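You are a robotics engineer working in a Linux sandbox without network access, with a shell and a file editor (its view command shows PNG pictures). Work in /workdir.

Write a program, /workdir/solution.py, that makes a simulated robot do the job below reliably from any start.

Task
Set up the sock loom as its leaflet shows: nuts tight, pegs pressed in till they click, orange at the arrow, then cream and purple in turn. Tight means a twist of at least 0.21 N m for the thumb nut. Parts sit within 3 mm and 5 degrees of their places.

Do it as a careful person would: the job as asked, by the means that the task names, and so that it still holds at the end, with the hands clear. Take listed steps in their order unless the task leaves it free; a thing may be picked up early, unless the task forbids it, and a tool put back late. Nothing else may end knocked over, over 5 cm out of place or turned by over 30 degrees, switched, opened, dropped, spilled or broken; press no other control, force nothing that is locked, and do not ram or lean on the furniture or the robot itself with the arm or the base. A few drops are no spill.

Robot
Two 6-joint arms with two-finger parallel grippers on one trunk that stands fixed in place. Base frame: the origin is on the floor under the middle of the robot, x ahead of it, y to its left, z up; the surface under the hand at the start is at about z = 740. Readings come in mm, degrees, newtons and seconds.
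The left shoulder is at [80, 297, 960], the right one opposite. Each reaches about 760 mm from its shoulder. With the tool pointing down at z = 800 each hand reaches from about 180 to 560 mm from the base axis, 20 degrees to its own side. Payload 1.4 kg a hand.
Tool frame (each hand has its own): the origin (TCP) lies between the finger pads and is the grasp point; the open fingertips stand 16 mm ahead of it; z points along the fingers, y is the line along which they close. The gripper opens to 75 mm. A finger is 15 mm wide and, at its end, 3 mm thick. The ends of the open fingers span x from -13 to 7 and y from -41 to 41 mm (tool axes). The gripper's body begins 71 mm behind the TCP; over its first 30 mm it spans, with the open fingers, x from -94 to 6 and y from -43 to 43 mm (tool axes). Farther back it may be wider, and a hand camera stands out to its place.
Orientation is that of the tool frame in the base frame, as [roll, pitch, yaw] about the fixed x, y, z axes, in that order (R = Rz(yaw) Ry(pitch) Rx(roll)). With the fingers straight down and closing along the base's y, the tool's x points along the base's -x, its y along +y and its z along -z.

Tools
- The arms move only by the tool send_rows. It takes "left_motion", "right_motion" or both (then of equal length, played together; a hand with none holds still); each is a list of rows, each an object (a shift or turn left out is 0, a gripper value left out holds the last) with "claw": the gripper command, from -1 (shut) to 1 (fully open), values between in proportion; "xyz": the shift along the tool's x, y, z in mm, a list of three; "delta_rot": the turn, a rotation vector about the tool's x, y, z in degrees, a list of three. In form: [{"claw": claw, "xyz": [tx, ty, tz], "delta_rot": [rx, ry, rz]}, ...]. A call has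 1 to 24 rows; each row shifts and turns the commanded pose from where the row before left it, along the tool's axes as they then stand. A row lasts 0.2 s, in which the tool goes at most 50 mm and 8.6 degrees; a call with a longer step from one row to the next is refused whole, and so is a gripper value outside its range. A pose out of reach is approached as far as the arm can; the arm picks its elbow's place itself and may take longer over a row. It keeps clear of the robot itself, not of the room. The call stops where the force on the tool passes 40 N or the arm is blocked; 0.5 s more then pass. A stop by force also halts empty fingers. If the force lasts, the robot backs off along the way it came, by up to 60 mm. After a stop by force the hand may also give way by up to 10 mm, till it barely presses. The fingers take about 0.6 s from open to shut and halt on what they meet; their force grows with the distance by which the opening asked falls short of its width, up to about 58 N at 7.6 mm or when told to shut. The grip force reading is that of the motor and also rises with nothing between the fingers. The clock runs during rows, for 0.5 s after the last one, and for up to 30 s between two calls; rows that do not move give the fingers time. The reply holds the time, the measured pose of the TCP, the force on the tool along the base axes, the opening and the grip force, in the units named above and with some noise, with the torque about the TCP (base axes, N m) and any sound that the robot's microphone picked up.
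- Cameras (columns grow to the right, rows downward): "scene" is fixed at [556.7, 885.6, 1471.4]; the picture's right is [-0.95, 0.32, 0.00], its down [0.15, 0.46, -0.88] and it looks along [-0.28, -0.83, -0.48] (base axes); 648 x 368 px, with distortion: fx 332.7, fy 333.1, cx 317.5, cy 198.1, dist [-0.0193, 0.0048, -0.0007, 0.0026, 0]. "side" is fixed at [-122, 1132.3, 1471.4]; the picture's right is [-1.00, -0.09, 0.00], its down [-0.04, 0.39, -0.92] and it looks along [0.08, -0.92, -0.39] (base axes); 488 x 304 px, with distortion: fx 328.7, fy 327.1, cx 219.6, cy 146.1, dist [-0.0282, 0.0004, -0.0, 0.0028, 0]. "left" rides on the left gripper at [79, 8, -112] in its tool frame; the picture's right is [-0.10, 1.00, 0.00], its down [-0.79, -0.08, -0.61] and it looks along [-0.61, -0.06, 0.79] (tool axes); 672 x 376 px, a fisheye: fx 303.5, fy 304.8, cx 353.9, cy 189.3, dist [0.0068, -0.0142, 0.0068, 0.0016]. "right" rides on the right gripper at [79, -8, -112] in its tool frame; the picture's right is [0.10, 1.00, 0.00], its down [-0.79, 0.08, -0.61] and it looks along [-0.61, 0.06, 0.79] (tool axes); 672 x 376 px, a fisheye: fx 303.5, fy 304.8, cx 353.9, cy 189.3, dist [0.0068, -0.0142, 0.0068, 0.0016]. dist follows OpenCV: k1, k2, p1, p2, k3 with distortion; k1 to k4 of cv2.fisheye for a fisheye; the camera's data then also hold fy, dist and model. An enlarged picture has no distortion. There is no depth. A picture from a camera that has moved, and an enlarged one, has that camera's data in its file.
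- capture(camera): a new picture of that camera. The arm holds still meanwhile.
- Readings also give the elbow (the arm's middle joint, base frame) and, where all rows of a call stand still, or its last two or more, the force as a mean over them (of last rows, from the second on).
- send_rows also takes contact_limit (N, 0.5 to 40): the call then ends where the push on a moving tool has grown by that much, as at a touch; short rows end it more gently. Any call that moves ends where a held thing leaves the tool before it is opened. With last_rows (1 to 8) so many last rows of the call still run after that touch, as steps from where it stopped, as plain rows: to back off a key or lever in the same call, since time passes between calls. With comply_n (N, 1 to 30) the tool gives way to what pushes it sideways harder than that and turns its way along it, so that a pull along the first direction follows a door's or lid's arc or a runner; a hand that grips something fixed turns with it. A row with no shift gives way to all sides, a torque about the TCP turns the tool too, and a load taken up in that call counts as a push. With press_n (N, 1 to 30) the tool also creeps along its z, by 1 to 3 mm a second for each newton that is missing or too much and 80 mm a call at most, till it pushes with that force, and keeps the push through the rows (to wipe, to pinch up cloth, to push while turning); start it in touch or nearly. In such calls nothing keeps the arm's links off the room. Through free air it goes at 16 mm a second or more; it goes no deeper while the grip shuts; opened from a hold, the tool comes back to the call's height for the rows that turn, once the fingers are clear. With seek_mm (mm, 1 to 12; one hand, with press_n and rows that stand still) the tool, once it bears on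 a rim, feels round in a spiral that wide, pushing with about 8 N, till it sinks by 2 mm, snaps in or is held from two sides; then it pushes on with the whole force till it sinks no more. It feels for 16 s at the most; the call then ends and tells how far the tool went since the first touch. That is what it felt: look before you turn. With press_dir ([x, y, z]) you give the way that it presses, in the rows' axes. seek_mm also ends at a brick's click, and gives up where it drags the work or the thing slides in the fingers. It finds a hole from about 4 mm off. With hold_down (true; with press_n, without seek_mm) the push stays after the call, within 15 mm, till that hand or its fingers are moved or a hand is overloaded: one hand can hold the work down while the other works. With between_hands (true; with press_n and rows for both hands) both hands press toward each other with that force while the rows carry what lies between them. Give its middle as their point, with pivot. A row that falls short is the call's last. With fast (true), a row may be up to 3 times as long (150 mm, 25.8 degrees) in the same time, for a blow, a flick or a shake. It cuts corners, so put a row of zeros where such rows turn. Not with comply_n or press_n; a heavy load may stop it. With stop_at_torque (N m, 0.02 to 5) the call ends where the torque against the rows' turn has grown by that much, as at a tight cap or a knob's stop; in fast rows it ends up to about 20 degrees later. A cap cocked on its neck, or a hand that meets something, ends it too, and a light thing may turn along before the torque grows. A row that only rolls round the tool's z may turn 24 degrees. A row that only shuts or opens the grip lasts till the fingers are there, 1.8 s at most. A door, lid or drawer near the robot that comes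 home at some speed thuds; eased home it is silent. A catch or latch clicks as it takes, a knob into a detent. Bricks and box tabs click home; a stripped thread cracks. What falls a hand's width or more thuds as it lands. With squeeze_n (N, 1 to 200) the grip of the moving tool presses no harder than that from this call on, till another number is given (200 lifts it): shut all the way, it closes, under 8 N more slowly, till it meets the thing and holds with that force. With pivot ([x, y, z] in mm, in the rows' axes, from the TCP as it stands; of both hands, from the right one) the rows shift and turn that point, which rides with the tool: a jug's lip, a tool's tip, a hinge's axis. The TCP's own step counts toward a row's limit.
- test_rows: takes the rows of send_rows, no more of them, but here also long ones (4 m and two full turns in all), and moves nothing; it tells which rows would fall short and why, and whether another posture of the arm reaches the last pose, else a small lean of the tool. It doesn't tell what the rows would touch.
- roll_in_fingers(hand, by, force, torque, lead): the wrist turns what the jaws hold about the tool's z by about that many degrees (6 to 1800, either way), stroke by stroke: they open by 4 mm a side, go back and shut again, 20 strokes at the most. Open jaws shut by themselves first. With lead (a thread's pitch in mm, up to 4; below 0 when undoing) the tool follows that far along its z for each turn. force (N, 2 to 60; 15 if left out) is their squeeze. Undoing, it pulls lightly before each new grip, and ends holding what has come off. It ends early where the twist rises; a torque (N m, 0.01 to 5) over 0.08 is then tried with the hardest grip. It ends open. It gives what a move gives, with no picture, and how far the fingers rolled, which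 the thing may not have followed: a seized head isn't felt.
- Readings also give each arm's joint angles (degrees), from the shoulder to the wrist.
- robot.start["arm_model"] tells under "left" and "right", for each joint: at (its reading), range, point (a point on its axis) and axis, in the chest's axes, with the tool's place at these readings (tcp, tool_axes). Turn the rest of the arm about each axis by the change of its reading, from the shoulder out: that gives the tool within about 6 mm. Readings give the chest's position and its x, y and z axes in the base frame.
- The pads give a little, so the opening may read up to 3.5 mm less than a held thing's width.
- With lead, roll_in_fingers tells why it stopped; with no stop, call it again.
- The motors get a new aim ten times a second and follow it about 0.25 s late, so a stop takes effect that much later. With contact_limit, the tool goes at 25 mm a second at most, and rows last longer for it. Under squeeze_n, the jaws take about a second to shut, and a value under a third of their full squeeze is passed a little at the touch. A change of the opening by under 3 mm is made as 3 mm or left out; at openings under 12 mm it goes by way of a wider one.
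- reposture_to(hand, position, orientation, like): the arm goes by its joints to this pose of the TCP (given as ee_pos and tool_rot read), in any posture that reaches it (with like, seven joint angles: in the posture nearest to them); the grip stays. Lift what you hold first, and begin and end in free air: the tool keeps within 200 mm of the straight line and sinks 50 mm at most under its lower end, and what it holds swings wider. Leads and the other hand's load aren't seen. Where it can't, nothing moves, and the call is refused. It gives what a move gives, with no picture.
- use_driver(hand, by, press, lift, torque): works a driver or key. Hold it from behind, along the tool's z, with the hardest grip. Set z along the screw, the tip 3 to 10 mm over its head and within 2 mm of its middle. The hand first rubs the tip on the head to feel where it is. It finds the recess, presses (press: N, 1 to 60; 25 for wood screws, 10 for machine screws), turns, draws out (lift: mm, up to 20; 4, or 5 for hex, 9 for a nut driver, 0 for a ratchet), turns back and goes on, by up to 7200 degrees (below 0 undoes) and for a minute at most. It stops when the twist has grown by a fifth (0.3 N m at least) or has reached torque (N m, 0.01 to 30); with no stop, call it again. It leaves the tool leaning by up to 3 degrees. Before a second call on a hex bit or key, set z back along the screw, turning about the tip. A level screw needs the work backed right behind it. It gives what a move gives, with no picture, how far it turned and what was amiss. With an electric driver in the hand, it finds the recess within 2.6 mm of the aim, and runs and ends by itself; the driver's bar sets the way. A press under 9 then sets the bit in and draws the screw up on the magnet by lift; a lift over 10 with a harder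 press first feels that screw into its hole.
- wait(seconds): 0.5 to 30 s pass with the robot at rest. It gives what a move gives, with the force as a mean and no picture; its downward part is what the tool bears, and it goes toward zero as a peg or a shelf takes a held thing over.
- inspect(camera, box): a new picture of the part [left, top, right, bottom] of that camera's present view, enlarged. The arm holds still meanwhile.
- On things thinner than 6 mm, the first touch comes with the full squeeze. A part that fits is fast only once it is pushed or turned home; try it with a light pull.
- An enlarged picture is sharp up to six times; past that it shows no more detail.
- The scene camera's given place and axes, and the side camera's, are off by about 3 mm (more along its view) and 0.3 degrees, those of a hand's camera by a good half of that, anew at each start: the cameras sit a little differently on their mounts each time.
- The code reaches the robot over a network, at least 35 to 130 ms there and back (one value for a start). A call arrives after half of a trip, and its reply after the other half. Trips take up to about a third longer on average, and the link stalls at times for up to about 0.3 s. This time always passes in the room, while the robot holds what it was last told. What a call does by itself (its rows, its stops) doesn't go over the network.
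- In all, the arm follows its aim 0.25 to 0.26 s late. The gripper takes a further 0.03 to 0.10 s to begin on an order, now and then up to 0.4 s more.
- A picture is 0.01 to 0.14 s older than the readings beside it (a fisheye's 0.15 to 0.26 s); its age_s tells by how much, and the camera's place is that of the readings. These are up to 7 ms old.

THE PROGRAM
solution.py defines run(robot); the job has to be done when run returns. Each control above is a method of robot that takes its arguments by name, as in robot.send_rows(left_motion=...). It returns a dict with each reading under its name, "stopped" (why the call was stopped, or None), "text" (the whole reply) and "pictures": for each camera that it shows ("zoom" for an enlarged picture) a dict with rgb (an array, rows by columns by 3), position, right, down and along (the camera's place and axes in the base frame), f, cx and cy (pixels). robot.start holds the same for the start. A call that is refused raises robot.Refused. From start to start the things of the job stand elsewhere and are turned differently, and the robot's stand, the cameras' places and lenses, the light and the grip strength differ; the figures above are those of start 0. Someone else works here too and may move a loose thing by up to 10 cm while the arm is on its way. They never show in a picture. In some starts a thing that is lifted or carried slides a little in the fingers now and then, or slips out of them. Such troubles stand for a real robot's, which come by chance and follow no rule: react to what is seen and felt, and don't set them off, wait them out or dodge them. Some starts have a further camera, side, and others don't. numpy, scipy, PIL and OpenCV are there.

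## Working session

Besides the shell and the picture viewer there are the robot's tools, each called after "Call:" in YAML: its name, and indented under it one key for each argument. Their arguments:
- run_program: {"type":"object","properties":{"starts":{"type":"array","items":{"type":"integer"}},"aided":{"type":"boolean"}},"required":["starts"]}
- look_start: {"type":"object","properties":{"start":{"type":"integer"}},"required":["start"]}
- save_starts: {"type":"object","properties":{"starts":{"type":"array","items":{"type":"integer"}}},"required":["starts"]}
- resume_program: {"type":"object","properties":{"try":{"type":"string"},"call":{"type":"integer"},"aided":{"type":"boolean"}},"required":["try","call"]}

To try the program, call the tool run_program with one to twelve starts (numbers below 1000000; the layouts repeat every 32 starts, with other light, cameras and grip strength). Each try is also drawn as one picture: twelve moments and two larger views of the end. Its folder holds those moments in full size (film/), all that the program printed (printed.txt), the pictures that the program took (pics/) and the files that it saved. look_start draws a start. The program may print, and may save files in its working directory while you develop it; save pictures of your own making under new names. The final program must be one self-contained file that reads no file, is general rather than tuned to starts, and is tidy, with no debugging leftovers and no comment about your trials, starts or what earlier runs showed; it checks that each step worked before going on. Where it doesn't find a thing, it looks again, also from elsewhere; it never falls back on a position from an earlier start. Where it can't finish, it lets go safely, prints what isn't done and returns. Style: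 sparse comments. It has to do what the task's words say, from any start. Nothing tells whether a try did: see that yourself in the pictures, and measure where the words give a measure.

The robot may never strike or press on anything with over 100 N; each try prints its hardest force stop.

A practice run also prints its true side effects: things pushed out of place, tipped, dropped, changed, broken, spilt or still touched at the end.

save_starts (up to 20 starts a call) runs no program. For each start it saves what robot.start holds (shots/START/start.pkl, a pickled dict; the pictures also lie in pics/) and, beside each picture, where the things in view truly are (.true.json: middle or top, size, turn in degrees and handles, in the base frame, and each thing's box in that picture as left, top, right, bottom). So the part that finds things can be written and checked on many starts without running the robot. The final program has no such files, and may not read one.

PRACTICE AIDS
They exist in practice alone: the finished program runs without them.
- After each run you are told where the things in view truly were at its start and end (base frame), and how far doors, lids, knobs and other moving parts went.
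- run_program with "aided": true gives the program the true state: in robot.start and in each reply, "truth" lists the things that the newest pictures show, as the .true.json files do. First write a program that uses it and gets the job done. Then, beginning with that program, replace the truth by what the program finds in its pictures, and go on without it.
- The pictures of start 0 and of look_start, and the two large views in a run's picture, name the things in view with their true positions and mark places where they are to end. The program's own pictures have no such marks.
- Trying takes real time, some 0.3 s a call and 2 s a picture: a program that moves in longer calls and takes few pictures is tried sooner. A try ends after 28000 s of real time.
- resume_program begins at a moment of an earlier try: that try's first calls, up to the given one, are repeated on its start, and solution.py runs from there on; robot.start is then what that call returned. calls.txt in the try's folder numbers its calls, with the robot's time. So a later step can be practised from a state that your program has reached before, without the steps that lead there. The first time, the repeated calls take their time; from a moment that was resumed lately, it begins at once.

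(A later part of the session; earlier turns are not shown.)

```bash
cd /workdir && cat src/d_find.py
```

```text
# ---------------------------------------------------------------- finding things

PEG_COLOURS = ('orange', 'purple', 'cream')
LEAST = {'orange': 0.42, 'purple': 0.42, 'cream': 0.6, 'brass': 0.55, 'brown': 0.5}


def outline(view, pieces, step):
    """Points along the silhouette of convex pieces, and their outward normals in the picture."""
    hulls = []
    for P in pieces:
        uv = view.project(P)
        order = cv2.convexHull(uv.astype(np.float32), returnPoints=False)[:, 0]
        side = np.roll(uv[order], -1, 0) - uv[order]
        length = norm(side, axis=1) + 1e-9
        hulls.append((P[order], uv[order], side[:, ::-1] * [1, -1] / length[:, None], length))
    points, normals = [], []
    for P, _, out, length in hulls:
        ends = np.cumsum(length)
        along = np.arange(step / 2, min(ends[-1], 4000), step)
        k = np.searchsorted(ends, along)
        Q = P[k] + (np.roll(P, -1, 0) - P)[k] * (1 - (ends[k] - along) / length[k])[:, None]
        beside = view.project(Q) + 1.5 * out[k]
        bare = np.all([(beside @ n.T - (uv * n).sum(1)).max(1) > 0 for _, uv, n, _ in hulls], 0)
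        points.append(Q[bare])
        normals.append(out[k][bare])
    return np.vstack(points), np.vstack(normals)


def find_edges(view, P, normals, reach, colour):
    """Along each normal: the offset of the likeliest edge of something of this colour, its strength and its sidedness."""
    t = np.arange(-int(reach) - 3, int(reach) + 4)
    uv = view.project(P)[:, None] + normals[:, None] * t[:, None]
    S, like = sample(view.rgb, uv) + 14, sample(view.like[colour], uv)
    slope = norm((S[:, 2:] - S[:, :-2]) / S.mean(1, keepdims=True) @ CONTRAST, axis=2)
    before, here, after = slope[:, 1:-3], slope[:, 2:-2], slope[:, 3:-1]
    inside, outside = like[:, :-6], like[:, 6:]
    merit = here / (here + 0.1) * (here >= before) * (here > after) * (0.3 + inside) * (1.3 - 0.8 * outside)
    pick = np.arange(len(P)), (merit * np.exp(-0.5 * (t[3:-3] / reach) ** 2)).argmax(1)
    bulge = np.maximum(2 * here[pick] - before[pick] - after[pick], 1e-6)
    offset = t[3:-3][pick[1]] + np.clip(0.5 * (after[pick] - before[pick]) / bulge, -0.5, 0.5)
    return offset, ramp(here[pick], 0.015, 0.08) * (merit[pick] > 0), (inside - outside)[pick]


def trace(view, thing, shifts, turns, reaches):
    """Moves the thing's silhouette onto the picture's edges; the score is the share of it that finds them."""
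    scale = view.scale(thing.middle())
    spread = np.zeros((6, 6))
    spread[:3, :3], spread[3:, 3:] = shifts, np.radians(turns)
    found, x = thing.moved(thing.p, thing.R), np.zeros(6)
    found.score = 0.0
    for reach in reaches:
        P, normals = outline(view, [place(found.p, found.R, s) for s in SHAPES[thing.kind]], max(1.5, 1.2 * scale))
        seen = view.sees(P)
        found.seen = seen.mean() if len(P) else 0.0
        if found.seen < 0.4:
            return found
        P, normals, reach = P[seen], normals[seen], max(2.0, reach * scale)
        offset, strength, _ = find_edges(view, P, normals, reach, thing.colour)
        J = np.einsum('ij,ijk->ik', normals, pixel_jacobian(view.f, view.pos, view.axes, P, found.p)[1]) @ spread
        step, noise = np.zeros(6), max(0.7, 0.3 * scale)
        for width in (reach, reach / 2, reach / 3, reach / 4):
            weight = strength / (1 + ((offset - J @ step) / max(width, noise)) ** 2) ** 2 / (1.5 * noise) ** 2
            step = np.linalg.solve(J.T * weight @ J + np.eye(6), J.T * weight @ offset - x)
        x = x + step
        found.p, found.R = thing.p + (spread @ x)[:3], expm((spread @ x)[3:]) @ thing.R
    found.score = np.mean(strength * np.exp(-0.5 * ((offset - J @ step) / noise) ** 2))
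    return found


def coloured(view, thing):
    core = thing.beads()[:, :3]
    core = core[view.sees(core)]
    return ramp(sample(view.like[thing.colour], view.project(core)).mean(), 0.15, 0.6) if len(core) else 0.0


def fit(view, thing, shift_sd, turn_sd, reaches=(5, 3, 2, 1.2, 0.8)):
    found = trace(view, thing, np.diag(shift_sd), np.diag(turn_sd), reaches)
    found.score *= coloured(view, found)
    return found


def peg_frame(towards_ball):
    z = unit(towards_ball)
    x = unit(np.cross([0.36, 0.48, 0.8], z))
    return np.array([x, np.cross(z, x), z]).T


def on_floor(view, uv, height):
    for z in (RAIL_Z, RACK_Z, PLATE_Z, MAT_Z, TABLE_Z):
        P = view.on_plane(uv, z + height)
        if floor_at(P) >= z:
            break
    return P


def bars(view, colours):
    """Middles, directions and colours of peg-sized bars in the picture, as seen from above."""
    corners = view.on_plane(np.argwhere(view.free[::24, ::24])[:, ::-1] * 24, MAT_Z + 7)[:, :2]
    low = np.clip(np.maximum(corners.min(0), view.pos[:2] - 300), (-260, -500), (100, 400))
    high = np.maximum(np.minimum(np.minimum(corners.max(0), view.pos[:2] + 300), (185, 470)), low + 60)
    X, Y = np.meshgrid(np.arange(low[0], high[0]), np.arange(low[1], high[1]))
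    P = np.stack([X, Y, np.full(X.shape, MAT_Z + 7)], -1)
    uv = view.project(P)
    over_table = on_table(view.on_plane(uv, TABLE_Z + 7), -4)
    valid = (view.sees(P) & over_table & (unit(view.pos - P)[..., 2] > 0.6)).astype(np.float32)
    image = np.log(sample(view.rgb, uv) + 14) @ CONTRAST
    gx, gy = (cv2.Sobel(image, -1, a, 1 - a, scale=0.25) for a in (1, 0))
    xx, xy, yy = (gx * gx).sum(2), (gx * gy).sum(2), (gy * gy).sum(2)
    likes = [sample(view.like[c], uv) * valid for c in colours]
    U, V = np.meshgrid(np.arange(-32, 33), np.arange(-32, 33))
    angles, best, which = np.radians(np.arange(0, 180, 9)), np.zeros(X.shape, np.float32), np.zeros(X.shape + (2,), int)
    for turn, a in enumerate(angles):
        c, s = float(np.cos(a)), float(np.sin(a))
        along, across = U * c + V * s, V * c - U * s

        def mean(values, mask):
            return cv2.filter2D(values, -1, mask.astype(np.float32) / mask.sum(), borderType=cv2.BORDER_CONSTANT)

        def edges(i, j):
            slope = np.sqrt(np.abs(xx * i * i + 2 * xy * i * j + yy * j * j)) - 0.5 * np.sqrt(np.abs(xx * j * j - 2 * xy * i * j + yy * i * i))
            return cv2.dilate(slope.clip(0) / (slope.clip(0) + 0.06) * valid, np.ones((3, 3), np.uint8))

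        flank, end = edges(-s, c), edges(c, s)
        flanks = np.minimum(*[mean(flank, (np.abs(along) < 20) & (np.abs(across - d) < 0.8)) for d in (6, -6)])
        ends = np.minimum(*[mean(end, (np.abs(along - d) < 1.5) & (np.abs(across) < 3)) for d in (26, -26)])
        for colour, like in enumerate(likes):
            score = (flanks + 0.5 * ends) * mean(like, (np.abs(along) < 24) & (np.abs(across) < 3.5))
            which[score > best] = turn, colour
            best = np.maximum(best, score)
    peaks = np.argwhere((best > 0.4) & (best == cv2.dilate(best, np.ones((11, 11), np.uint8))))
    for i, j in sorted(peaks, key=lambda peak: -best[tuple(peak)])[:22]:
        a, colour = which[i, j]
        yield P[i, j], np.array([np.cos(angles[a]), np.sin(angles[a]), 0]), colours[colour]


def lying_peg(view, middle, way, colour):
    head, collar = on_floor(view, view.project(middle + 19 * way), HEAD), on_floor(view, view.project(middle - 15 * way), 7.5)
    return fit(view, Thing('peg', colour, head, peg_frame(head - collar)), (4, 4, 0.4), (1.5, 1.5, 10))


def tilted(view, level):
    """The thing as found lying level, unless it fits clearly better when propped up on something."""
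    if not 0.7 * LEAST[level.colour] < level.score < 0.85:
        return level
    free = fit(view, level, (5, 5, 4), (14, 14, 8), (5, 3, 2, 1.2, 0.8))
    ray = (view.pos - free.middle()) / (view.pos - free.middle())[2]
    spheres = free.beads()
    free.p = free.p - ray * (box_gap(spheres[:, :3], GROUND) - spheres[:, 3] + 0.4).min()
    free = fit(view, free, (2, 2, 0.5), (6, 6, 4), (2, 1.2, 0.8))
    return free if free.score > level.score + 0.08 and norm(logm(free.R @ level.R.T)[:2]) < 0.6 else level


def peg_in(hole, colour, score=1.0):
    return Thing('peg', colour, hole - PEG_COLLAR * UP, np.eye(3), score)


def standing_peg(view, hole):
    core = view.project(peg_in(hole, None).beads()[:7, :3])
    colour = next((c for c in PEG_COLOURS[:2] if sample(view.like[c], core).mean() > 0.5), 'cream')
    return peg_in(hole, colour, max(0.01, fit(view, peg_in(hole, colour), (0.8, 0.8, 1), (1, 1, 1), (2.5, 1.5, 1, 0.8)).score))


def blobs(view, colour, width, z):
    size = int(width * view.f / max(view.pos[2] - z, 100)) | 1
    mask = cv2.morphologyEx(((view.like[colour] > 0.5) * view.free).astype(np.uint8), cv2.MORPH_OPEN, np.ones((size, size), np.uint8))
    for contour in cv2.findContours(mask, cv2.RETR_EXTERNAL, cv2.CHAIN_APPROX_NONE)[0]:
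        (x, y), (a, b), turn = cv2.minAreaRect(view.on_plane(contour[:, 0], z)[:, :2].astype(np.float32))
        if on_table(np.array([x, y]), 0):
            yield np.array([x, y, z]), max(a, b), min(a, b), turn + 90 * (b > a)


def lying_nut(view, middle):
    return fit(view, Thing('nut', 'brass', on_floor(view, view.project(middle), 10) + 5 * UP, np.eye(3)), (5, 5, 0.4), (1, 1, 1))


def lying_bridge(view, middle, turn):
    guess = Thing('bridge', 'brown', on_floor(view, view.project(middle), 6) + rot('z', turn) @ [-20, 0, 6], rot('z', turn))
    found = tilted(view, fit(view, guess, (6, 6, 0.4), (1, 1, 8), (9, 6, 4, 2, 1.2, 0.8)))
    ways = [found, found.moved(found.at(40, 0, 0), found.R @ rot('z', 180))]
    return min(ways, key=lambda t: hole_shade(view, t.p, t.R, 3.8) + hole_shade(view, t.at(HOLE_SPAN, 0, 0), t.R, 4.2))


def lying_thing(view, kind, colour, middle, way):
    if kind == 'bridge':
        return lying_bridge(view, middle, heading(way))
    if kind == 'nut':
        return tilted(view, lying_nut(view, middle))
    return max((tilted(view, lying_peg(view, middle, s * way, colour)) for s in (1, -1)), key=lambda t: t.score)


def hole_shade(view, p, R, radius):
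    """Brightness within a would-be hole against that round it."""
    inner, outer = (sample(view.rgb, view.project(place(p, R, lathe((0, r))))).mean() + 5 for r in (0.55 * radius, radius + 2.5))
    return inner / outer


def overlap(a, b):
    A, B = a.beads(), b.beads()
    return (A[:, None, 3] + B[:, 3] - norm(A[:, None, :3] - B[:, :3], axis=2)).max()


def hidden(view, P, things, margin):
    """Which points lie in line with these things in this view."""
    spheres = np.vstack([np.zeros((0, 4))] + [t.beads() for t in things])
    off = norm(np.cross(unit(P[:, None] - view.pos), spheres[:, :3] - view.pos), axis=2)
    return np.any(off < spheres[:, 3] + margin, 1)


def alike(a, b):
    return a.colour == b.colour and norm(a.p - b.p) < 8


def lying_things(view, known):
    guesses = [(t.kind, t.colour, t.middle(), t.R[:, 2 if t.kind == 'peg' else 0]) for t in known]
    guesses += [('peg', colour, middle, way) for middle, way, colour in bars(view, PEG_COLOURS)]
    for middle, length, width, _ in blobs(view, 'brass', 4, MAT_Z + 8):
        if 14 < width and length < 75:
            guesses.append(('nut', 'brass', middle, UP))
    for middle, length, width, turn in blobs(view, 'brown', 12, MAT_Z + 8):
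        if 25 < width < 75 and 60 < length < 125:
            guesses.append(('bridge', 'brown', middle, rot('z', turn)[:, 0]))
    kept = []
    for thing in sorted((lying_thing(view, *guess) for guess in guesses), key=lambda t: -t.score * (1 + t.seen)):
        if any(t.colour == thing.colour and norm(t.middle() - thing.middle()) < 7 for t in known):
            credible = thing.score > LEAST[thing.colour] - 0.1 and thing.seen > 0.6
        else:
            credible = thing.score > LEAST[thing.colour] and thing.seen > 0.9
        if credible and on_table(thing.middle(), 3) and all(overlap(thing, other) < 5 for other in kept):
            kept.append(thing)
    return kept
```

```bash
cd /workdir && cat src/e_arm.py
```

```text
# ---------------------------------------------------------------- arms

BAND = np.array([0.45, 1.2, 1.05, 0.9, 1.0, 0.8])
LAG = np.array([0.42, 0.07, 0.05, 0.06, 0.17, 0.12])
STIFFNESS = np.array([80.0, 80, 80, 10, 10, 10])
JITTER = np.array([0.1, 0.13, 0.13, 0.13, 0.15, 0.15])
SLOP = np.array([0.07, 0.05, 0.05, 0.08, 0.12, 0.15])
SUBSETS = np.array([[k >> j & 1 for j in range(6)] for k in range(1, 64)], bool)
WIDE = (170, 20, 540, 300)
CLEAR_FIT = 0.7
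PARK = np.array([-25.0, -8, 100, 72, 90, 0])


def to_rows(p, R, goals):
    """Rows through the goal poses, and where they end; the robot rounds rows, so each makes up for the one before."""
    rows = []
    for goal_p, goal_R in zip(*goals):
        shift, turn = np.round((goal_p - p) @ R, 1), np.round(np.degrees(logm(R.T @ goal_R)), 2)
        p, R = p + R @ shift, R @ expm(np.radians(turn))
        rows.append({'xyz': shift.tolist(), 'delta_rot': turn.tolist()})
    return rows, (p, R)


class Arm:
    """One arm: learns its own errors from pictures, and leads each joint's command by its friction band."""

    def __init__(self, robot, hand, things):
        self.robot, self.hand, self.things = robot, hand, things
        self.errors, self.cov = np.zeros(len(ERROR_SD)), np.diag(ERROR_SD ** 2)
        self.slop = np.zeros(6)
        self.edge = np.array([-BAND, BAND]) * (1 + LAG)
        self.mount = camera_mount(hand)
        self.cmd, self.held, self.heard, self.tint = None, None, '', np.zeros(2)
        self.daring = 0.0
        self.read(robot.start, True)

    def listen(self, reply):
        self.heard += ' '.join(line for line in reply['text'].split('\n') if 'heard' in line)
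        return reply

    def read(self, reply, halted=False):
        h = self.hand
        q = ik(h, np.array(reply[h + '_ee_pos']), Rotation.from_euler('xyz', reply[h + '_tool_rot'], degrees=True).as_matrix())
        coarse = np.delete(np.array(reply[h + '_joint angles'], float), 2)
        self.motor = q if np.all(np.abs(q - coarse) < 0.5) else coarse
        if halted:
            self.cmd, self.aim = self.motor, fk(h, self.motor)
        self.q = self.motor + LAG * np.clip(self.motor - self.cmd, -BAND, BAND)
        self.opening, self.twist, self.clock = reply[h + '_width'], reply[h + '_torque'][2], reply['time_s']
        self.listen(reply)

    def pose(self, q=None):
        return true_pose(self.hand, (self.q if q is None else q) + self.slop, self.errors)

    def joints(self, p, R):
        q = np.broadcast_to(self.q, np.shape(p)[:-1] + (6,))
        for _ in range(5):
            (true_p, true_R), (read_p, read_R) = self.pose(q), fk(self.hand, q)
            turn = read_R @ np.swapaxes(true_R, -1, -2)
            q = ik(self.hand, read_p + apply(turn, p - true_p), turn @ R)
        return q

    def base(self):
        return foot(self.hand) + self.errors[ORIGIN] - LOOM_GUESS

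    def margin(self, q):
        return np.minimum((q - Q_LO) * [1, 1, 0.5, 1, 1, 1], Q_HI - q).min(-1)

    def clearance(self, p, R, opening=None):
        P = place(p, R, hand_points(self.opening if opening is None else opening))
        trunk = box_gap(P - self.base() + foot(self.hand), TRUNK)
        return np.min([box_gap(P, GROUND), box_gap(P, BACKDROP) - 8, trunk - 4, bead_gap(P, self.things)], 0).min(-1)

    def leeway(self, q, opening):
        """How far the hand, as the joints read it, is from where the robot shuns its own plate."""
        p, R = fk(self.hand, q)
        gap, near = np.full(len(q), 40.0), p[:, 0] < 350
        P = place(p[near], R[near], hand_points(np.broadcast_to(opening, len(q))[near]))
        gap[near] = box_gap(P, TRUNK + [0, 9, -12, 12, 12]).min(-1)
        return gap

    def load_clearance(self, p, R):
        if self.held is None:
            return np.full(np.shape(p)[:-1], np.inf)
        spheres = self.held.beads()
        P = place(p, R, spheres[:, :3])
        return (np.minimum(box_gap(P, np.vstack([GROUND, BACKDROP])), bead_gap(P, self.things)) - spheres[:, 3]).min(-1)

    # -- moving

    def sync(self):
        """Makes the commanded pose the measured one, unless the robot refuses that."""
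        p, R = fk(self.hand, self.motor)
        angles = Rotation.from_matrix(R).as_euler('xyz', degrees=True)
        with contextlib.suppress(self.robot.Refused):
            reply = self.robot.reposture_to(hand=self.hand, position=p.tolist(), orientation=angles.tolist())
            self.cmd, self.aim = self.motor, (p, R)
            self.read(reply)

    def play(self, commands, rest=3, claw=None, learn=False, slack=7, **options):
        commands = np.vstack([self.cmd, commands])
        fine, before = [], self.q
        for a, b in zip(commands, commands[1:]):
            P, R = fk(self.hand, np.linspace(a, b, 9))
            shift, turn = norm(np.diff(P, axis=0), axis=1), np.degrees(norm(logm(R[1:] @ R[:-1].transpose(0, 2, 1)), axis=1))
            pace = max(8 * shift.max() / (30 if self.held else 42), turn.max(), np.abs(b - a).max() / 12)
            fine += list(np.linspace(a, b, int(pace) + 2)[1:])
        fine = np.array(fine + [commands[-1]] * rest)
        for part in np.split(fine, range(24, len(fine), 24)):
            rows, aim = to_rows(*self.aim, fk(self.hand, part))
            if claw is not None:
                rows[0]['claw'], claw = float(np.clip(claw / 37.5 - 1, -1, 1)), None
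            reply = self.robot.send_rows(**{self.hand + '_motion': rows}, **options)
            self.cmd, self.aim = part[-1], aim
            self.read(reply, bool(reply['stopped']))
            if reply['stopped'] or 'out of reach' in reply['text']:
                self.sync()
                raise Trouble(reply['stopped'] or 'the pose is out of reach')
        lead, moved = self.cmd - self.q, self.q - before
        if np.abs(lead).max() > slack:
            self.sync()
            raise Trouble('the arm fell short of its aim')
        for edge, way in zip(self.edge, (-1, 1)):
            free = (moved * way > 0.25) & (lead * way > 0.4 * BAND) & (lead * way < 2 * BAND)
            edge += 0.3 * learn * free * (lead - edge)

    def follow(self, path, strain=0.0, **options):
        lead, last, commands = np.clip(self.cmd - self.q, *1.3 * self.edge), self.q, []
        for q, extra in zip(path, np.broadcast_to(strain, np.shape(path))):
            moving = np.abs(q - last) > 0.15
            lead = np.where(moving, np.where(q > last, self.edge[1], self.edge[0]), lead)
            last = np.where(moving, q, last)
            commands.append(np.clip(last + lead + extra, Q_LO - [0, 0, 3, 0, 0, 0], Q_HI))
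        self.play(commands, learn=not np.any(strain), **options)

    def line(self, p, R=None, step=15, **options):
        p0, R0 = self.pose()
        turn = np.zeros(3) if R is None else logm(R0.T @ R)
        count = int(max(norm(p - p0) / step, np.degrees(norm(turn)) / 6)) + 1
        t = np.arange(1, count + 1)[:, None] / count
        self.follow(self.joints(p0 + (p - p0) * t, R0 @ expm(turn * t)), **options)

    def raised(self, q, height):
        p, R = self.pose(q)
        up = self.joints(p + height * UP, R)
        return up if self.margin(up) > 0 else q - np.array([0, 1, 0, -0.4, 0, 0]) * height / 7

    def travel(self, goal, **options):
        """Goes to these joint angles on the lowest way that keeps the hand and its load clear."""
        def room(path):
            p, R = self.pose(path)
            return np.min([self.clearance(p, R), self.load_clearance(p, R), self.leeway(path, self.opening) + 6], 0)

        best, t = None, np.linspace(0, 1, 16)[:, None]
        ends = np.minimum(room(np.array([self.q, goal])), 14)
        for first, second in ((0, 0), (25, 0), (0, 25), (25, 25), (60, 25), (25, 60), (60, 60), (110, 110), (170, 170)):
            way = [self.q, self.raised(self.q, first), self.raised(goal, second), goal]
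            path = np.vstack([a + (b - a) * t for a, b in zip(way, way[1:])])
            wanted = np.minimum(14, (ends - 2 + 0.8 * norm(path[:, None] - [self.q, goal], axis=2)).min(1))
            spare = (room(path) - wanted).min()
            if best is None or spare > best[0]:
                best = spare, [q for q, used in zip(way[1:], (first, second, True)) if used]
            if spare > 0:
                break
        self.follow(best[1], **options)

    def miss(self, p, R, point):
        now_p, now_R = self.pose()
        return np.r_[p + R @ point - now_p - now_R @ point, np.degrees(logm(R @ now_R.T))]

    def settle(self, p, R, point=np.zeros(3), tol=0.8, weights=(1, 1, 1, 0.4, 0.4, 0.4), tries=6):
        """Nudges as few joints as will do until the tool's point is within tol of its goal."""
        weights = np.array(weights, float)
        for _ in range(tries):
            miss = self.miss(p, R, point) * weights
            if norm(miss[:3]) < tol and norm(miss[3:]) < 1.5 * tol:
                break
            P, A = self.pose(self.q + 0.1 * np.eye(7, 6, -1))
            P = P + A @ point
            J = np.hstack([P[1:] - P[0], np.degrees(logm(A[1:] @ A[0].T))]).T * 10 * weights[:, None]
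            B = J * SUBSETS[:, None]
            back = B.transpose(0, 2, 1)
            steps = apply(np.linalg.inv(back @ B + 0.01 * np.eye(6)), back @ miss)
            lead = self.cmd - self.q
            taut = lead * np.sign(steps) > 0.55 * BAND
            scatter = ((B * (JITTER * np.where(taut, 1.0, 1.5))[:, None]) ** 2).sum((1, 2))
            cost = ((miss - steps @ J.T) ** 2).sum(1) + scatter
            k = cost.argmin()
            if cost[k] > miss @ miss:
                break
            edge = np.where(steps[k] > 0, self.edge[1], self.edge[0])
            edge = np.where(taut[k], np.where(np.abs(steps[k]) < 0.6, lead, (lead + edge) / 2), edge).clip(*1.3 * self.edge)
            count = int(np.abs(J @ steps[k])[:3].max() / 6) + 1
            t = np.arange(1, count + 1)[:, None] / count
            self.play(np.where(SUBSETS[k], self.q + edge + steps[k] * t, self.cmd), rest=2, learn=True)
        return self.miss(p, R, point)

    def strain(self, point, force, torque=np.zeros(3)):
        """How far the commands must lead the joints for the tool's point to bear this force and torque."""
        p, R, pivots, axes, _ = chain(self.hand, self.motor)
        moments = [a @ (np.cross(p + R @ point - at, force) / 1000 + torque) for at, a in zip(pivots, axes)]
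        return np.degrees(np.array(moments) / STIFFNESS)

    def push(self, point, force, sway=0.0):
        """Presses the tool's point down, if asked with a torque that goes once round to rock what it holds."""
        def with_friction(lead):
            return lead + np.clip(lead / 0.5, -1, 1) * BAND

        torques = rot('z', np.arange(0, 361, 45)) @ [sway, 0, 0] if sway else []
        rocking = [with_friction(self.strain(point, np.zeros(3), torque)) for torque in torques] + [np.zeros(6)]
        self.play(self.motor + with_friction(self.strain(point, -force * UP)) + rocking, rest=2, slack=40)

    def rise(self, height, step=6):
        self.line(self.pose()[0] + height * UP, step=step)

    def grip(self, opening, squeeze=200):
        self.play([self.cmd], rest=1, claw=opening, squeeze_n=squeeze)

    def draws_out(self):
        """Lifts the held thing off the loom by stages. The loom lies loose: where it comes along, the hand goes back down."""
        for _ in range(6):
            if self.tip()[2] > (RAIL_Z if self.held.kind == 'peg' else STUD_Z) - 3:
                break
            before, (p, R) = self.look(), self.pose()
            P = self.tip() * [1, 1, 0] + np.stack(grid(range(-50, 51), range(-50, 51), [RAIL_Z]), -1)
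            P = P[over_loom(P, 4) & before.sees(P) & ~hidden(before, P, [self.held.carried(p, R)], 5)]
            with contextlib.suppress(Trouble):
                self.line(p + 8 * UP, R, step=2)
            old, new = (cv2.GaussianBlur(view.slopes(), (0, 0), 2) for view in (before, self.picture(WIDE)))
            misfit = [np.abs(sample(new, before.project(P - z * UP)) - sample(old, before.project(P))).sum() for z in range(12)]
            if np.argmin(misfit) < 3:
                self.line(p, R, step=2)
                return False
        self.rise(18, step=3)
        return True

    def tip(self):
        p, R = self.pose()
        return p + R @ self.held.foot()

    def upright(self, R):
        """The orientation nearest to R in which the held thing's axis is vertical."""
        axis = R @ self.held.R[:, 2]
        return expm(unit(np.cross(axis, UP) + 1e-9) * np.arccos(min(axis[2], 1.0))) @ R

    # -- looking

    def picture(self, box):
        reply = self.listen(self.robot.inspect(camera=self.hand, box=[int(v) for v in box]))
        return View(reply['pictures']['zoom'], self.mount, self.opening)

    def look(self):
        view = self.picture(WIDE)
        self.locate(view)
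        self.tint = view.balance(self.tint)
        return view

    def zoom(self, points, pad=12):
        """An enlarged view of these points of the scene, placed as the last look placed the arm."""
        p, R = self.pose()
        lens = self.robot.start['pictures'][self.hand]
        X = ((points - p) @ R - self.mount[0]) @ self.mount[1]
        off = norm(X[:, :2], axis=1, keepdims=True) + 1e-9
        uv = X[:, :2] / off * np.arctan2(off, X[:, 2:]) * lens['f'] + [lens['cx'], lens['cy']]
        half = np.maximum(np.ptp(uv, axis=0) / 2 + pad * lens['f'] / X[:, 2].min(), (50, 40))
        middle = (uv.min(0) + uv.max(0)) / 2
        box = np.clip(np.r_[middle - half, middle + half], 0, lens['rgb'].shape[1::-1] * 2)
        view = self.picture(box.astype(int))
        view.pos, view.axes = p + R @ self.mount[0], R @ self.mount[1]
        view.balance(self.tint)
        return view

    def measure(self, swings=(0,), depth_sd=0.2, view=None):
        """Finds how the held thing lies in the fingers, trying it swung by these angles about the closing line."""
        (p, R), held = self.pose(), self.held
        guesses = [held]
        if len(swings) > 1 and held.kind == 'peg':
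            guesses += [held.moved(held.p, expm(np.cross(held.R[:, 2], [0, side, 0])) @ held.R) for side in (-0.12, 0.12)]
        elif len(swings) > 1:
            guesses += [held.moved(held.p - drop * R[2] * [1, 0, 1], held.R) for drop in (4, 8)]
        guesses = [guess.swung(swing).carried(p, R) for swing in swings for guess in guesses]
        view = view or self.zoom(np.vstack([guess.beads()[:, :3] for guess in guesses]), 14)
        sight = unit(held.p - self.mount[0])
        shifts = R @ (2 * np.eye(3) + (depth_sd - 2) * np.outer(sight, sight))
        turns = R * ((4, 12, 4) if held.kind == 'peg' else (2, 4, 2))
        fits = [trace(view, guess, shifts, turns, (5, 3, 1.5, 0.8, 0.5, 0.4)) for guess in guesses]
        found = max(fits, key=lambda t: t.score - 0.1 * norm(t.R[:, 2] - R @ held.R[:, 2]))
        if found.score > CLEAR_FIT:
            self.held = found.within(p, R)
        return found.score

    def locate(self, view):
        """Places the view by the kit's holes and corrects the arm's errors with it (iterated Kalman update)."""
        count = len(self.errors)
        prior = np.r_[self.errors, np.zeros(6)]
        cov = np.diag(np.r_[np.zeros(count), SLOP ** 2])
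        cov[:count, :count] = self.cov + np.diag(BOARD_DRIFT ** 2)

        def linearise(x):
            X = x + 0.01 * np.eye(count + 7, count + 6, -1)
            p, R = true_pose(self.hand, self.q + X[:, count:], X[:, :count])
            pos, axes = p + R @ self.mount[0], R @ self.mount[1]
            view.pos, view.axes = pos[0], axes[0]
            return np.hstack([pos[1:] - pos[0], logm(axes[1:] @ axes[0].T)]).T / 0.01

        G, x = linearise(prior), prior
        spots, post = dark_spots(view), G @ cov @ G.T
        score, pairs = match_holes(view, 2 * post, spots)
        if len(spots) >= 5 and 2 * len(pairs) < len(spots):
            shoved = cov + np.diag(np.r_[40 * BOARD_DRIFT, np.zeros(6)] ** 2)
            other = match_holes(view, G @ shoved @ G.T, spots)
            if other[0] > score + 15 and len(other[1]) >= 5:
                cov, (score, pairs) = shoved, other
        seen, holes = np.array(pairs if score > 12 else [], int).reshape(-1, 2).T
        for reach in (0, 0, 0, 0, 4, 2.5, 1.2, 0.8):
            J, r = hole_misfit(view, spots[seen, :2], HOLES[holes])
            Je, re = edge_misfit(view, post, reach) if reach else (J[:0], r[:0])
            C, d, step = G @ cov @ G.T, G @ (x - prior), np.zeros(6)
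            for width in (2 * reach, reach, reach / 2, 0):
                weight = 1 / (1 + ((re - Je @ step) / max(width, 0.6)) ** 2) ** 2
                A, b = J.T @ J + Je.T * weight @ Je, J.T @ r + Je.T * weight @ re
                pull = np.linalg.solve(np.eye(6) + A @ C, b + A @ d)
                step = C @ pull - d
            x, gain = prior + cov @ G.T @ pull, np.linalg.solve(np.eye(6) + A @ C, A)
            post, shrink = C - C @ gain @ C, cov @ G.T @ gain @ G @ cov
            G = linearise(x)
        view.holes, view.edges, view.cov = len(holes), int(weight.sum()), post
        self.errors, self.slop, self.cov = x[:count], x[count:], (cov - (shrink + shrink.T) / 2)[:count, :count]

    def align_camera(self, views):
        """Finds where the camera sits on its mount from the outline of the open fingers, which all views share."""
        edges = np.median([view.slopes() / (view.slopes() + 0.1) for view in views], 0).astype(np.float32)
        side = np.vstack([np.linspace(a, b, 8)[1:-1] for a, b in zip(FINGER_OUTLINE, FINGER_OUTLINE[1:])]) + [0, self.opening / 2, 0]
        points, view, shift = np.vstack([side, side * [1, -1, 1]]), views[0], np.zeros(3)
        view.pos, view.axes = self.mount
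        for step in (1.2, 0.4, 0.12):
            trials = shift + step * np.stack(grid(*[range(-4, 5)] * 3), -1)
            shift = trials[sample(edges, view.project(points - trials[:, None])).mean(1).argmax()]
        self.mount = self.mount[0] + shift, self.mount[1]
        self.errors[AT_TOOL] -= shift

    def viewpoint(self, target, distance, rng):
        yaw, lean, side = grid(np.arange(-135, 136, 15), np.arange(-24, 49, 8), (-30, -15, 0, 15, 30))
        R = tool(yaw, lean, side)
        sight = unit([-0.3, 0, 1])
        p = target - R @ (self.mount[0] + distance * sight)
        q = self.joints(p, R)
        slant = np.degrees(np.arccos(-(R @ sight)[:, 2]))
        cost = slant + 0.1 * np.abs(q - self.q).max(1) + 0.2 * np.abs(side) + rng.uniform(0, 5, len(q))
        order = [k for k in np.argsort(cost) if self.margin(q[k]) > 4][:150]
        clear = np.nonzero(self.clearance(p[order], R[order]) > 16)[0] if order else []
        return q[order[clear[0]]] if len(clear) else None

    def calibrate(self):
        s = SIDE[self.hand]
        views = []
        for x, y in ((-70, 190), (-70, 110), (-130, 220), (-30, 260), (-130, 120)):
            self.line(np.array([x, s * y, 950.0]), tool(0, 10), step=40)
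            views.append(self.look())
            if views[-1].holes >= 7:
                break
        else:
            raise Trouble('the loom is not to be seen')
        for (x, y, z), yaw, lean, side in (((-40, 130, 880), -40, 25, 0), ((-70, 260, 870), 10, 10, 15), ((-10, 240, 870), 60, 30, -10)):
            q = self.joints(np.array([x, s * y, z], float), tool(s * yaw, lean, s * side))
            self.travel(np.clip(q, Q_LO + [0, 0, 15, 3, 3, 3], Q_HI - 3))
            views.append(self.look())
        self.align_camera(views)
```

```bash
cd /workdir && cat src/f_plan.py
```

```text
# ---------------------------------------------------------------- planning

LEANS = np.arange(-45.0, 66, 5)
PEG_LEANS = np.arange(-5.0, 51, 5)
PEG_PAD = np.array([0.0, 0, 9])
HOVER, HOVER_OPENING = 34.0, 48.0
WALLS = np.array([edge for box in RACKS + RAILS[:1] + [MAT] for edge in list(rim(*box))[::3]
                  if min(floor_at(edge[:3] - 2 * edge[3:] + d * np.cross(UP, edge[3:])) for d in (-12, 12)) == box[4]
                  and floor_at(edge[:3] + 3 * edge[3:]) < box[4] - 10 and on_table(edge[:3], 20)])
Grasp = namedtuple('Grasp', 'p R flush opening width by_head cost')


def penalty(value, bad, good):
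    return np.where(value < bad, np.inf, 10 * ramp(value, good, bad) ** 2)


def effort(arm, p, R, opening, lifts=(4, 12, 26), stretch=1.3):
    """The cost of lowering the hand to each of these poses; endless where it is out of reach or blocked."""
    cost, gap, opening = np.full(len(p), np.inf), np.full(len(p), np.inf), np.broadcast_to(opening, len(p))
    ok = np.nonzero(norm((p - apply(R, TCP) - arm.base())[:, :2], axis=1) < 620)[0]
    if len(ok):
        q, high = arm.joints(p[ok], R[ok]), arm.joints(p[ok] + HOVER * UP, R[ok])
        margin = np.minimum(arm.margin(q), arm.margin(high) + 3)
        cost[ok] = np.maximum(penalty(margin, 2, 12), stretch * penalty(q[:, 2] + 2 * arm.daring, 36, 82))
        ok, q, high = (v[np.isfinite(cost[ok])] for v in (ok, q, high))
        gap[ok] = np.minimum(arm.leeway(q, opening[ok]), arm.leeway(high, np.maximum(opening[ok], HOVER_OPENING)))
    for lift in (None,) + lifts:
        ok = np.nonzero(np.isfinite(cost) & (gap > 0.3))[0]
        for k in np.split(ok, range(150, len(ok), 150)) if len(ok) else ():
            found = arm.clearance(p[k] + (lift or 0) * UP, R[k], opening[k]) + arm.daring
            gap[k] = np.minimum(gap[k], 3.5 + 2 * found if lift is None else found)
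    return cost + penalty(gap, 0.3, 4.5)


def pad_point(lean, height, shift=0.0):
    """The spot on the pads that lies this high above the fingertips' lowest corner."""
    x = np.interp(lean, (-45, 0, 45), (-6, -0.5, 1.9)) + shift
    a = np.radians(lean)
    return np.stack([x, 0 * x, 16 - (height - np.where(lean > 0, 6 - x, x + 7) * np.abs(np.sin(a))) / np.cos(a)], -1)


def swing(held):
    """The lean of the tool at which the held peg hangs straight down."""
    return np.degrees(np.arctan2(-held.R[0, 2], -held.R[2, 2]))


def grasps(thing, direct):
    """Ways to take the thing: those from which it can be fitted, or all. It turns flush with the pads as they shut."""
    frame, centre, around, twists = thing.R, thing.p, range(-180, 180, 15), (-35, -20, 0, 20, 35)
    if thing.standing():
        rows = [grid([0], around, [0], PEG_LEANS, [0], (23, 31), [8], [0], [13.3])]
    elif thing.kind == 'peg':
        across = unit(np.cross(thing.R[:, 2], UP))
        frame = np.array([-thing.R[:, 2], across, np.cross(across, thing.R[:, 2])]).T
        rows = [grid([0], (0, 180), [0], LEANS, (-10, 0, 10), (20, 27), (5.8, 4.4), [0], [13.3])]
        if not direct:
            rows += [grid([along], [yaw], twists, LEANS[1::2], (-18, 0, 18), (19, 26, 38), (6, 4.4), [0], [10.5])
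                     for along, yaw in ((16, 0), (21, 180))]
            rows += [grid([19.8], (90, -90), [0], LEANS, [0], (59, 67), (6, 4.4), (-3, 0, 3), [51.2])]
    elif thing.kind == 'bridge':
        centre = thing.at(0, 0, -6)
        rows = [grid((-6, 4, 14, 24), (0, 180), [0], LEANS, [0], (51, 60), (4.5, 3), [0], [42.6])]
        if not direct:
            rows += [grid((-10, 5, 20, 35, 50), (0, 180), twists, LEANS[1::2], [0], (51, 60, 75), (4.5, 3), [0], [42.6]),
                     grid((-10, 20, 50), (0, 180), twists, LEANS[1::2], (-9, 9), (51, 60, 72), (7, 5.5), [0], [42.6])]
    else:
        centre = thing.at(0, 0, -5)
        rows = [grid([0], around, [0], LEANS[4:-2], [0], (36, 45), [6.5], [0], [26.8])]
    along, yaw, twist, lean, side, opening, height, shift, width = np.hstack(rows)
    R, flush = frame @ tool(yaw + twist, lean, side), frame @ tool(yaw, lean, side * (thing.kind == 'peg'))
    pad = pad_point(lean, height - opening / 2 * np.abs(np.sin(np.radians(side))), shift)
    if thing.standing():
        pad[:] = PEG_PAD
    cost = ((lean - 10) / 25) ** 2 + 0.25 * np.abs(side) + 1.5 * (np.minimum(height.max(), 6) - height).clip(0) + (twist / 12) ** 2
    p = centre + along[:, None] * frame[:, 0] - apply(R, pad)
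    return Grasp(p, R, flush, opening, width, width == 13.3, cost + 0.4 * np.abs(shift))


def some(grasp, which):
    return Grasp(*(values[which] for values in grasp))


def apart(grasp, p, R):
    """How unlike the pose each grasp is; 1 is about 10 mm or 10 degrees."""
    return norm(grasp.p - p, axis=-1) / 10 + norm(grasp.R - R, axis=(-2, -1)) * 4


def in_hand(thing, grasp):
    turn = grasp.R @ grasp.flush.T
    middle = grasp.p + grasp.R @ PEG_PAD
    return thing.moved(middle + turn @ (thing.p - middle), turn @ thing.R).within(grasp.p, grasp.R)


def lever(R, head):
    """How far a peg held by its head stands out sideways from the wrist."""
    return norm(apply(R, TCP + head + 74 * UP)[..., :2], axis=-1)


def insertions(arm, holes, head, leans):
    """Costs and yaws, by hole and lean, of pressing in a peg held by its head; a long lever strains the wrist."""
    k, lean, off = grid(range(len(holes)), leans, range(-60, 61, 12))
    hole = np.array(holes)[k.astype(int)]
    yaw = heading(hole - arm.base()) + off
    R = tool(yaw, lean)
    cost = effort(arm, hole - PEG_COLLAR * UP - apply(R, head), R, 25, (0, 14)) + (lever(R, head) / 55) ** 2 + (off / 40) ** 2
    cost, yaw = (v.reshape(len(holes), len(leans), -1) for v in (cost + penalty(lean, -12, 10), yaw))
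    return cost.min(2), np.take_along_axis(yaw, cost.argmin(2)[..., None], 2)[..., 0]


def swipe_costs(costs):
    """Costs by lean where the lean comes from a swipe, and so is some degrees off."""
    padded = np.pad(costs, 1, constant_values=np.inf)
    return costs + 0.5 * np.minimum(np.maximum(padded[:-2], padded[2:]) - np.minimum(costs, 99), 12).clip(0)


def seated(colour, spot):
    if colour == 'brown':
        return Thing('bridge', colour, spot - 14 * UP, rot('z', -90 * np.sign(spot[1])))
    return Thing('nut', colour, spot + 7.5 * UP, np.eye(3)) if colour == 'brass' else peg_in(spot, colour)


def seatings(colour, stud):
    """Poses in which a bridge or nut is set onto a stud. A bridge goes in with its near edge first, which also saves reach."""
    thing = seated(colour, stud)
    if thing.kind == 'bridge':
        return [(thing.p + 1.5 * UP, rot('y', -4) @ thing.R)]
    return [(thing.p, rot('z', yaw)) for yaw in range(0, 360, 30)]


def fitter(arm, colour, places):
    """Gives the function that tells the cost of getting a thing from each grasp into the best of these places."""
    def rigid(thing, grasp):
        costs = []
        for p, R in (seating for stud in places for seating in seatings(colour, stud)):
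            turn = R @ thing.R.T
            costs.append(effort(arm, p + (grasp.p - thing.p) @ turn.T, turn @ grasp.R, grasp.opening, (4, 14)))
        return np.min(costs, 0)

    def swung(thing, grasp):
        way = -thing.R[:, 2] @ grasp.R
        b = np.degrees(np.arctan2(way[:, 0], way[:, 2]))
        as_is = np.interp(b, PEG_LEANS, by_lean.clip(0, 999), 999, 999)
        swiped = (swipe_costs(by_lean) + 4 + (np.abs(b[:, None] - PEG_LEANS) / 50) ** 2).min(1)
        return np.minimum(np.where(as_is < 99, as_is, np.inf), swiped + penalty(np.minimum(b + 100, 112 - b), 0, 30))

    if colour not in PEG_COLOURS:
        return rigid
    by_lean = insertions(arm, places, PEG_PAD, PEG_LEANS)[0].min(0)
    return swung


def strokes(arm, top):
    """The longest run of hand poses in which the arm can turn a nut clockwise, and the pads' spot on it."""
    best, yaws = (0, None, None), heading(top - arm.base()) + np.arange(110, -111, -10)
    for lean in range(0, 41, 5):
        R, pad = tool(yaws, lean), pad_point(lean, 6.5)
        fine = np.r_[False, effort(arm, top - 5 * UP - R @ pad, R, 42, (4,), 0.7) < 6, False]
        for start, end in np.nonzero(np.diff(fine))[0].reshape(-1, 2):
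            merit = min(end - start - 1, 18) * (1 - lean / 70)
            if merit > best[0]:
                best = merit, R[start:end], pad
    return best


def plan_swipe(arm, goal):
    """A path on which a wall swings the lightly held peg towards the goal lean; returns it with the swing it gives."""
    b = swing(arm.held)
    s = np.sign(goal - b)
    k, lean = grid(range(len(WALLS)), np.arange(-60, 66, 5))
    first, last = s * (lean - b), np.maximum(s * (lean - goal), -22)
    k, lean, first, last = (v[(first < 56) & (first > last + 2) & (first > -10)] for v in (k.astype(int), lean, first, last))
    tip, out = WALLS[k, :3] - 8 * UP, WALLS[k, 3:]
    R = tool(heading(-s * out), lean)

    def hand(angle, pick=slice(None)):
        a = np.radians(angle)[:, None]
        off = np.where(a > 0, 4 * np.cos(a), 4 / np.cos(a) - 7 * np.tan(a))
        return tip[pick] + (off - PEG_TIP * np.sin(a)) * out[pick] - PEG_TIP * np.cos(a) * UP - R[pick] @ arm.held.p

    room = np.min([bead_gap(tip + d * out + 0.6 * d * UP, arm.things) for d in (4, 16, 28)], 0)
    cost = penalty(room, 9, 16) + (first.clip(30) - 30) ** 2 / 120 + 0.25 * (last - s * (lean - goal)) + (last.clip(None, 0) / 14) ** 2
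    cost += 3 * (tip[:, 2] < MAT_Z) + norm(tip - arm.pose()[0], axis=1) / 150
    for p in (hand(first) + 7 * out, hand(last), hand((first + last) / 2)):
        ok = np.isfinite(cost)
        cost[ok] += effort(arm, p[ok], R[ok], 26, (0,)) / 2
    if not np.isfinite(cost).any():
        raise Trouble('no wall is in reach to swing the peg against')
    k = cost.argmin()
    angles = np.linspace(first[k], last[k], int((first[k] - last[k]) / 5) + 2)
    return hand(angles, k), R[k], out[k], lean[k] - s * last[k] - b


def resting(held, by_head):
    """An orientation of the tool for laying the thing down, and the thing's pose in the hand once it lies."""
    if held.kind != 'peg':
        return held.R.T, held
    if abs(held.R[1, 2]) > 0.7:
        return tool(0, 20), held
    b = swing(held)
    way = 1 if b < 5 else -1
    lean = b + 90 * way
    if by_head:
        lean = np.clip(15, *sorted((lean, b + 45 * way)))
    return tool(0, lean), held.swung(lean - 90 * way - b)


def rests(arm, held, by_head, opening):
    """Free spots on the mat where the arm can lay down what it holds: costs, hand poses and the thing as it lies."""
    R, held = resting(held, by_head)
    spots = np.vstack([np.stack(grid(range(-175, -79, 24), range(-216, 217, 27), [MAT_Z]), -1),
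                       np.stack(grid((-150, -100, -50, 0), (-375, 375), [MAT_Z]), -1),
                       np.stack(grid([95], range(-216, 217, 54), [MAT_Z]), -1)])
    k, yaw = grid(range(len(spots)), range(0, 360, 20))
    R = rot('z', yaw) @ R
    p = spots[k.astype(int)] - apply(R, held.middle())
    spheres = held.beads()
    P = place(p, R, spheres[:, :3])
    lift = np.maximum(MAT_Z + 0.3 - (P[..., 2] - spheres[:, 3]).min(1), MAT_Z + 0.8 - place(p, R, hand_points(opening))[..., 2].min(1))
    p, P = p + lift[:, None] * UP, P + lift[:, None, None] * UP
    room = (np.minimum(box_gap(P, GROUND[2:]), bead_gap(P, arm.things)) - spheres[:, 3]).min(1)
    room = np.minimum(room, np.minimum(P[..., 0].min(1) - MAT[0], MAT[3] - np.abs(P[..., 1]).max(1)))
    cost = penalty(room, 5, 20) / 2
    ok = np.isfinite(cost)
    cost[ok] += effort(arm, p[ok], R[ok], opening)
    return cost, p, R, held
```

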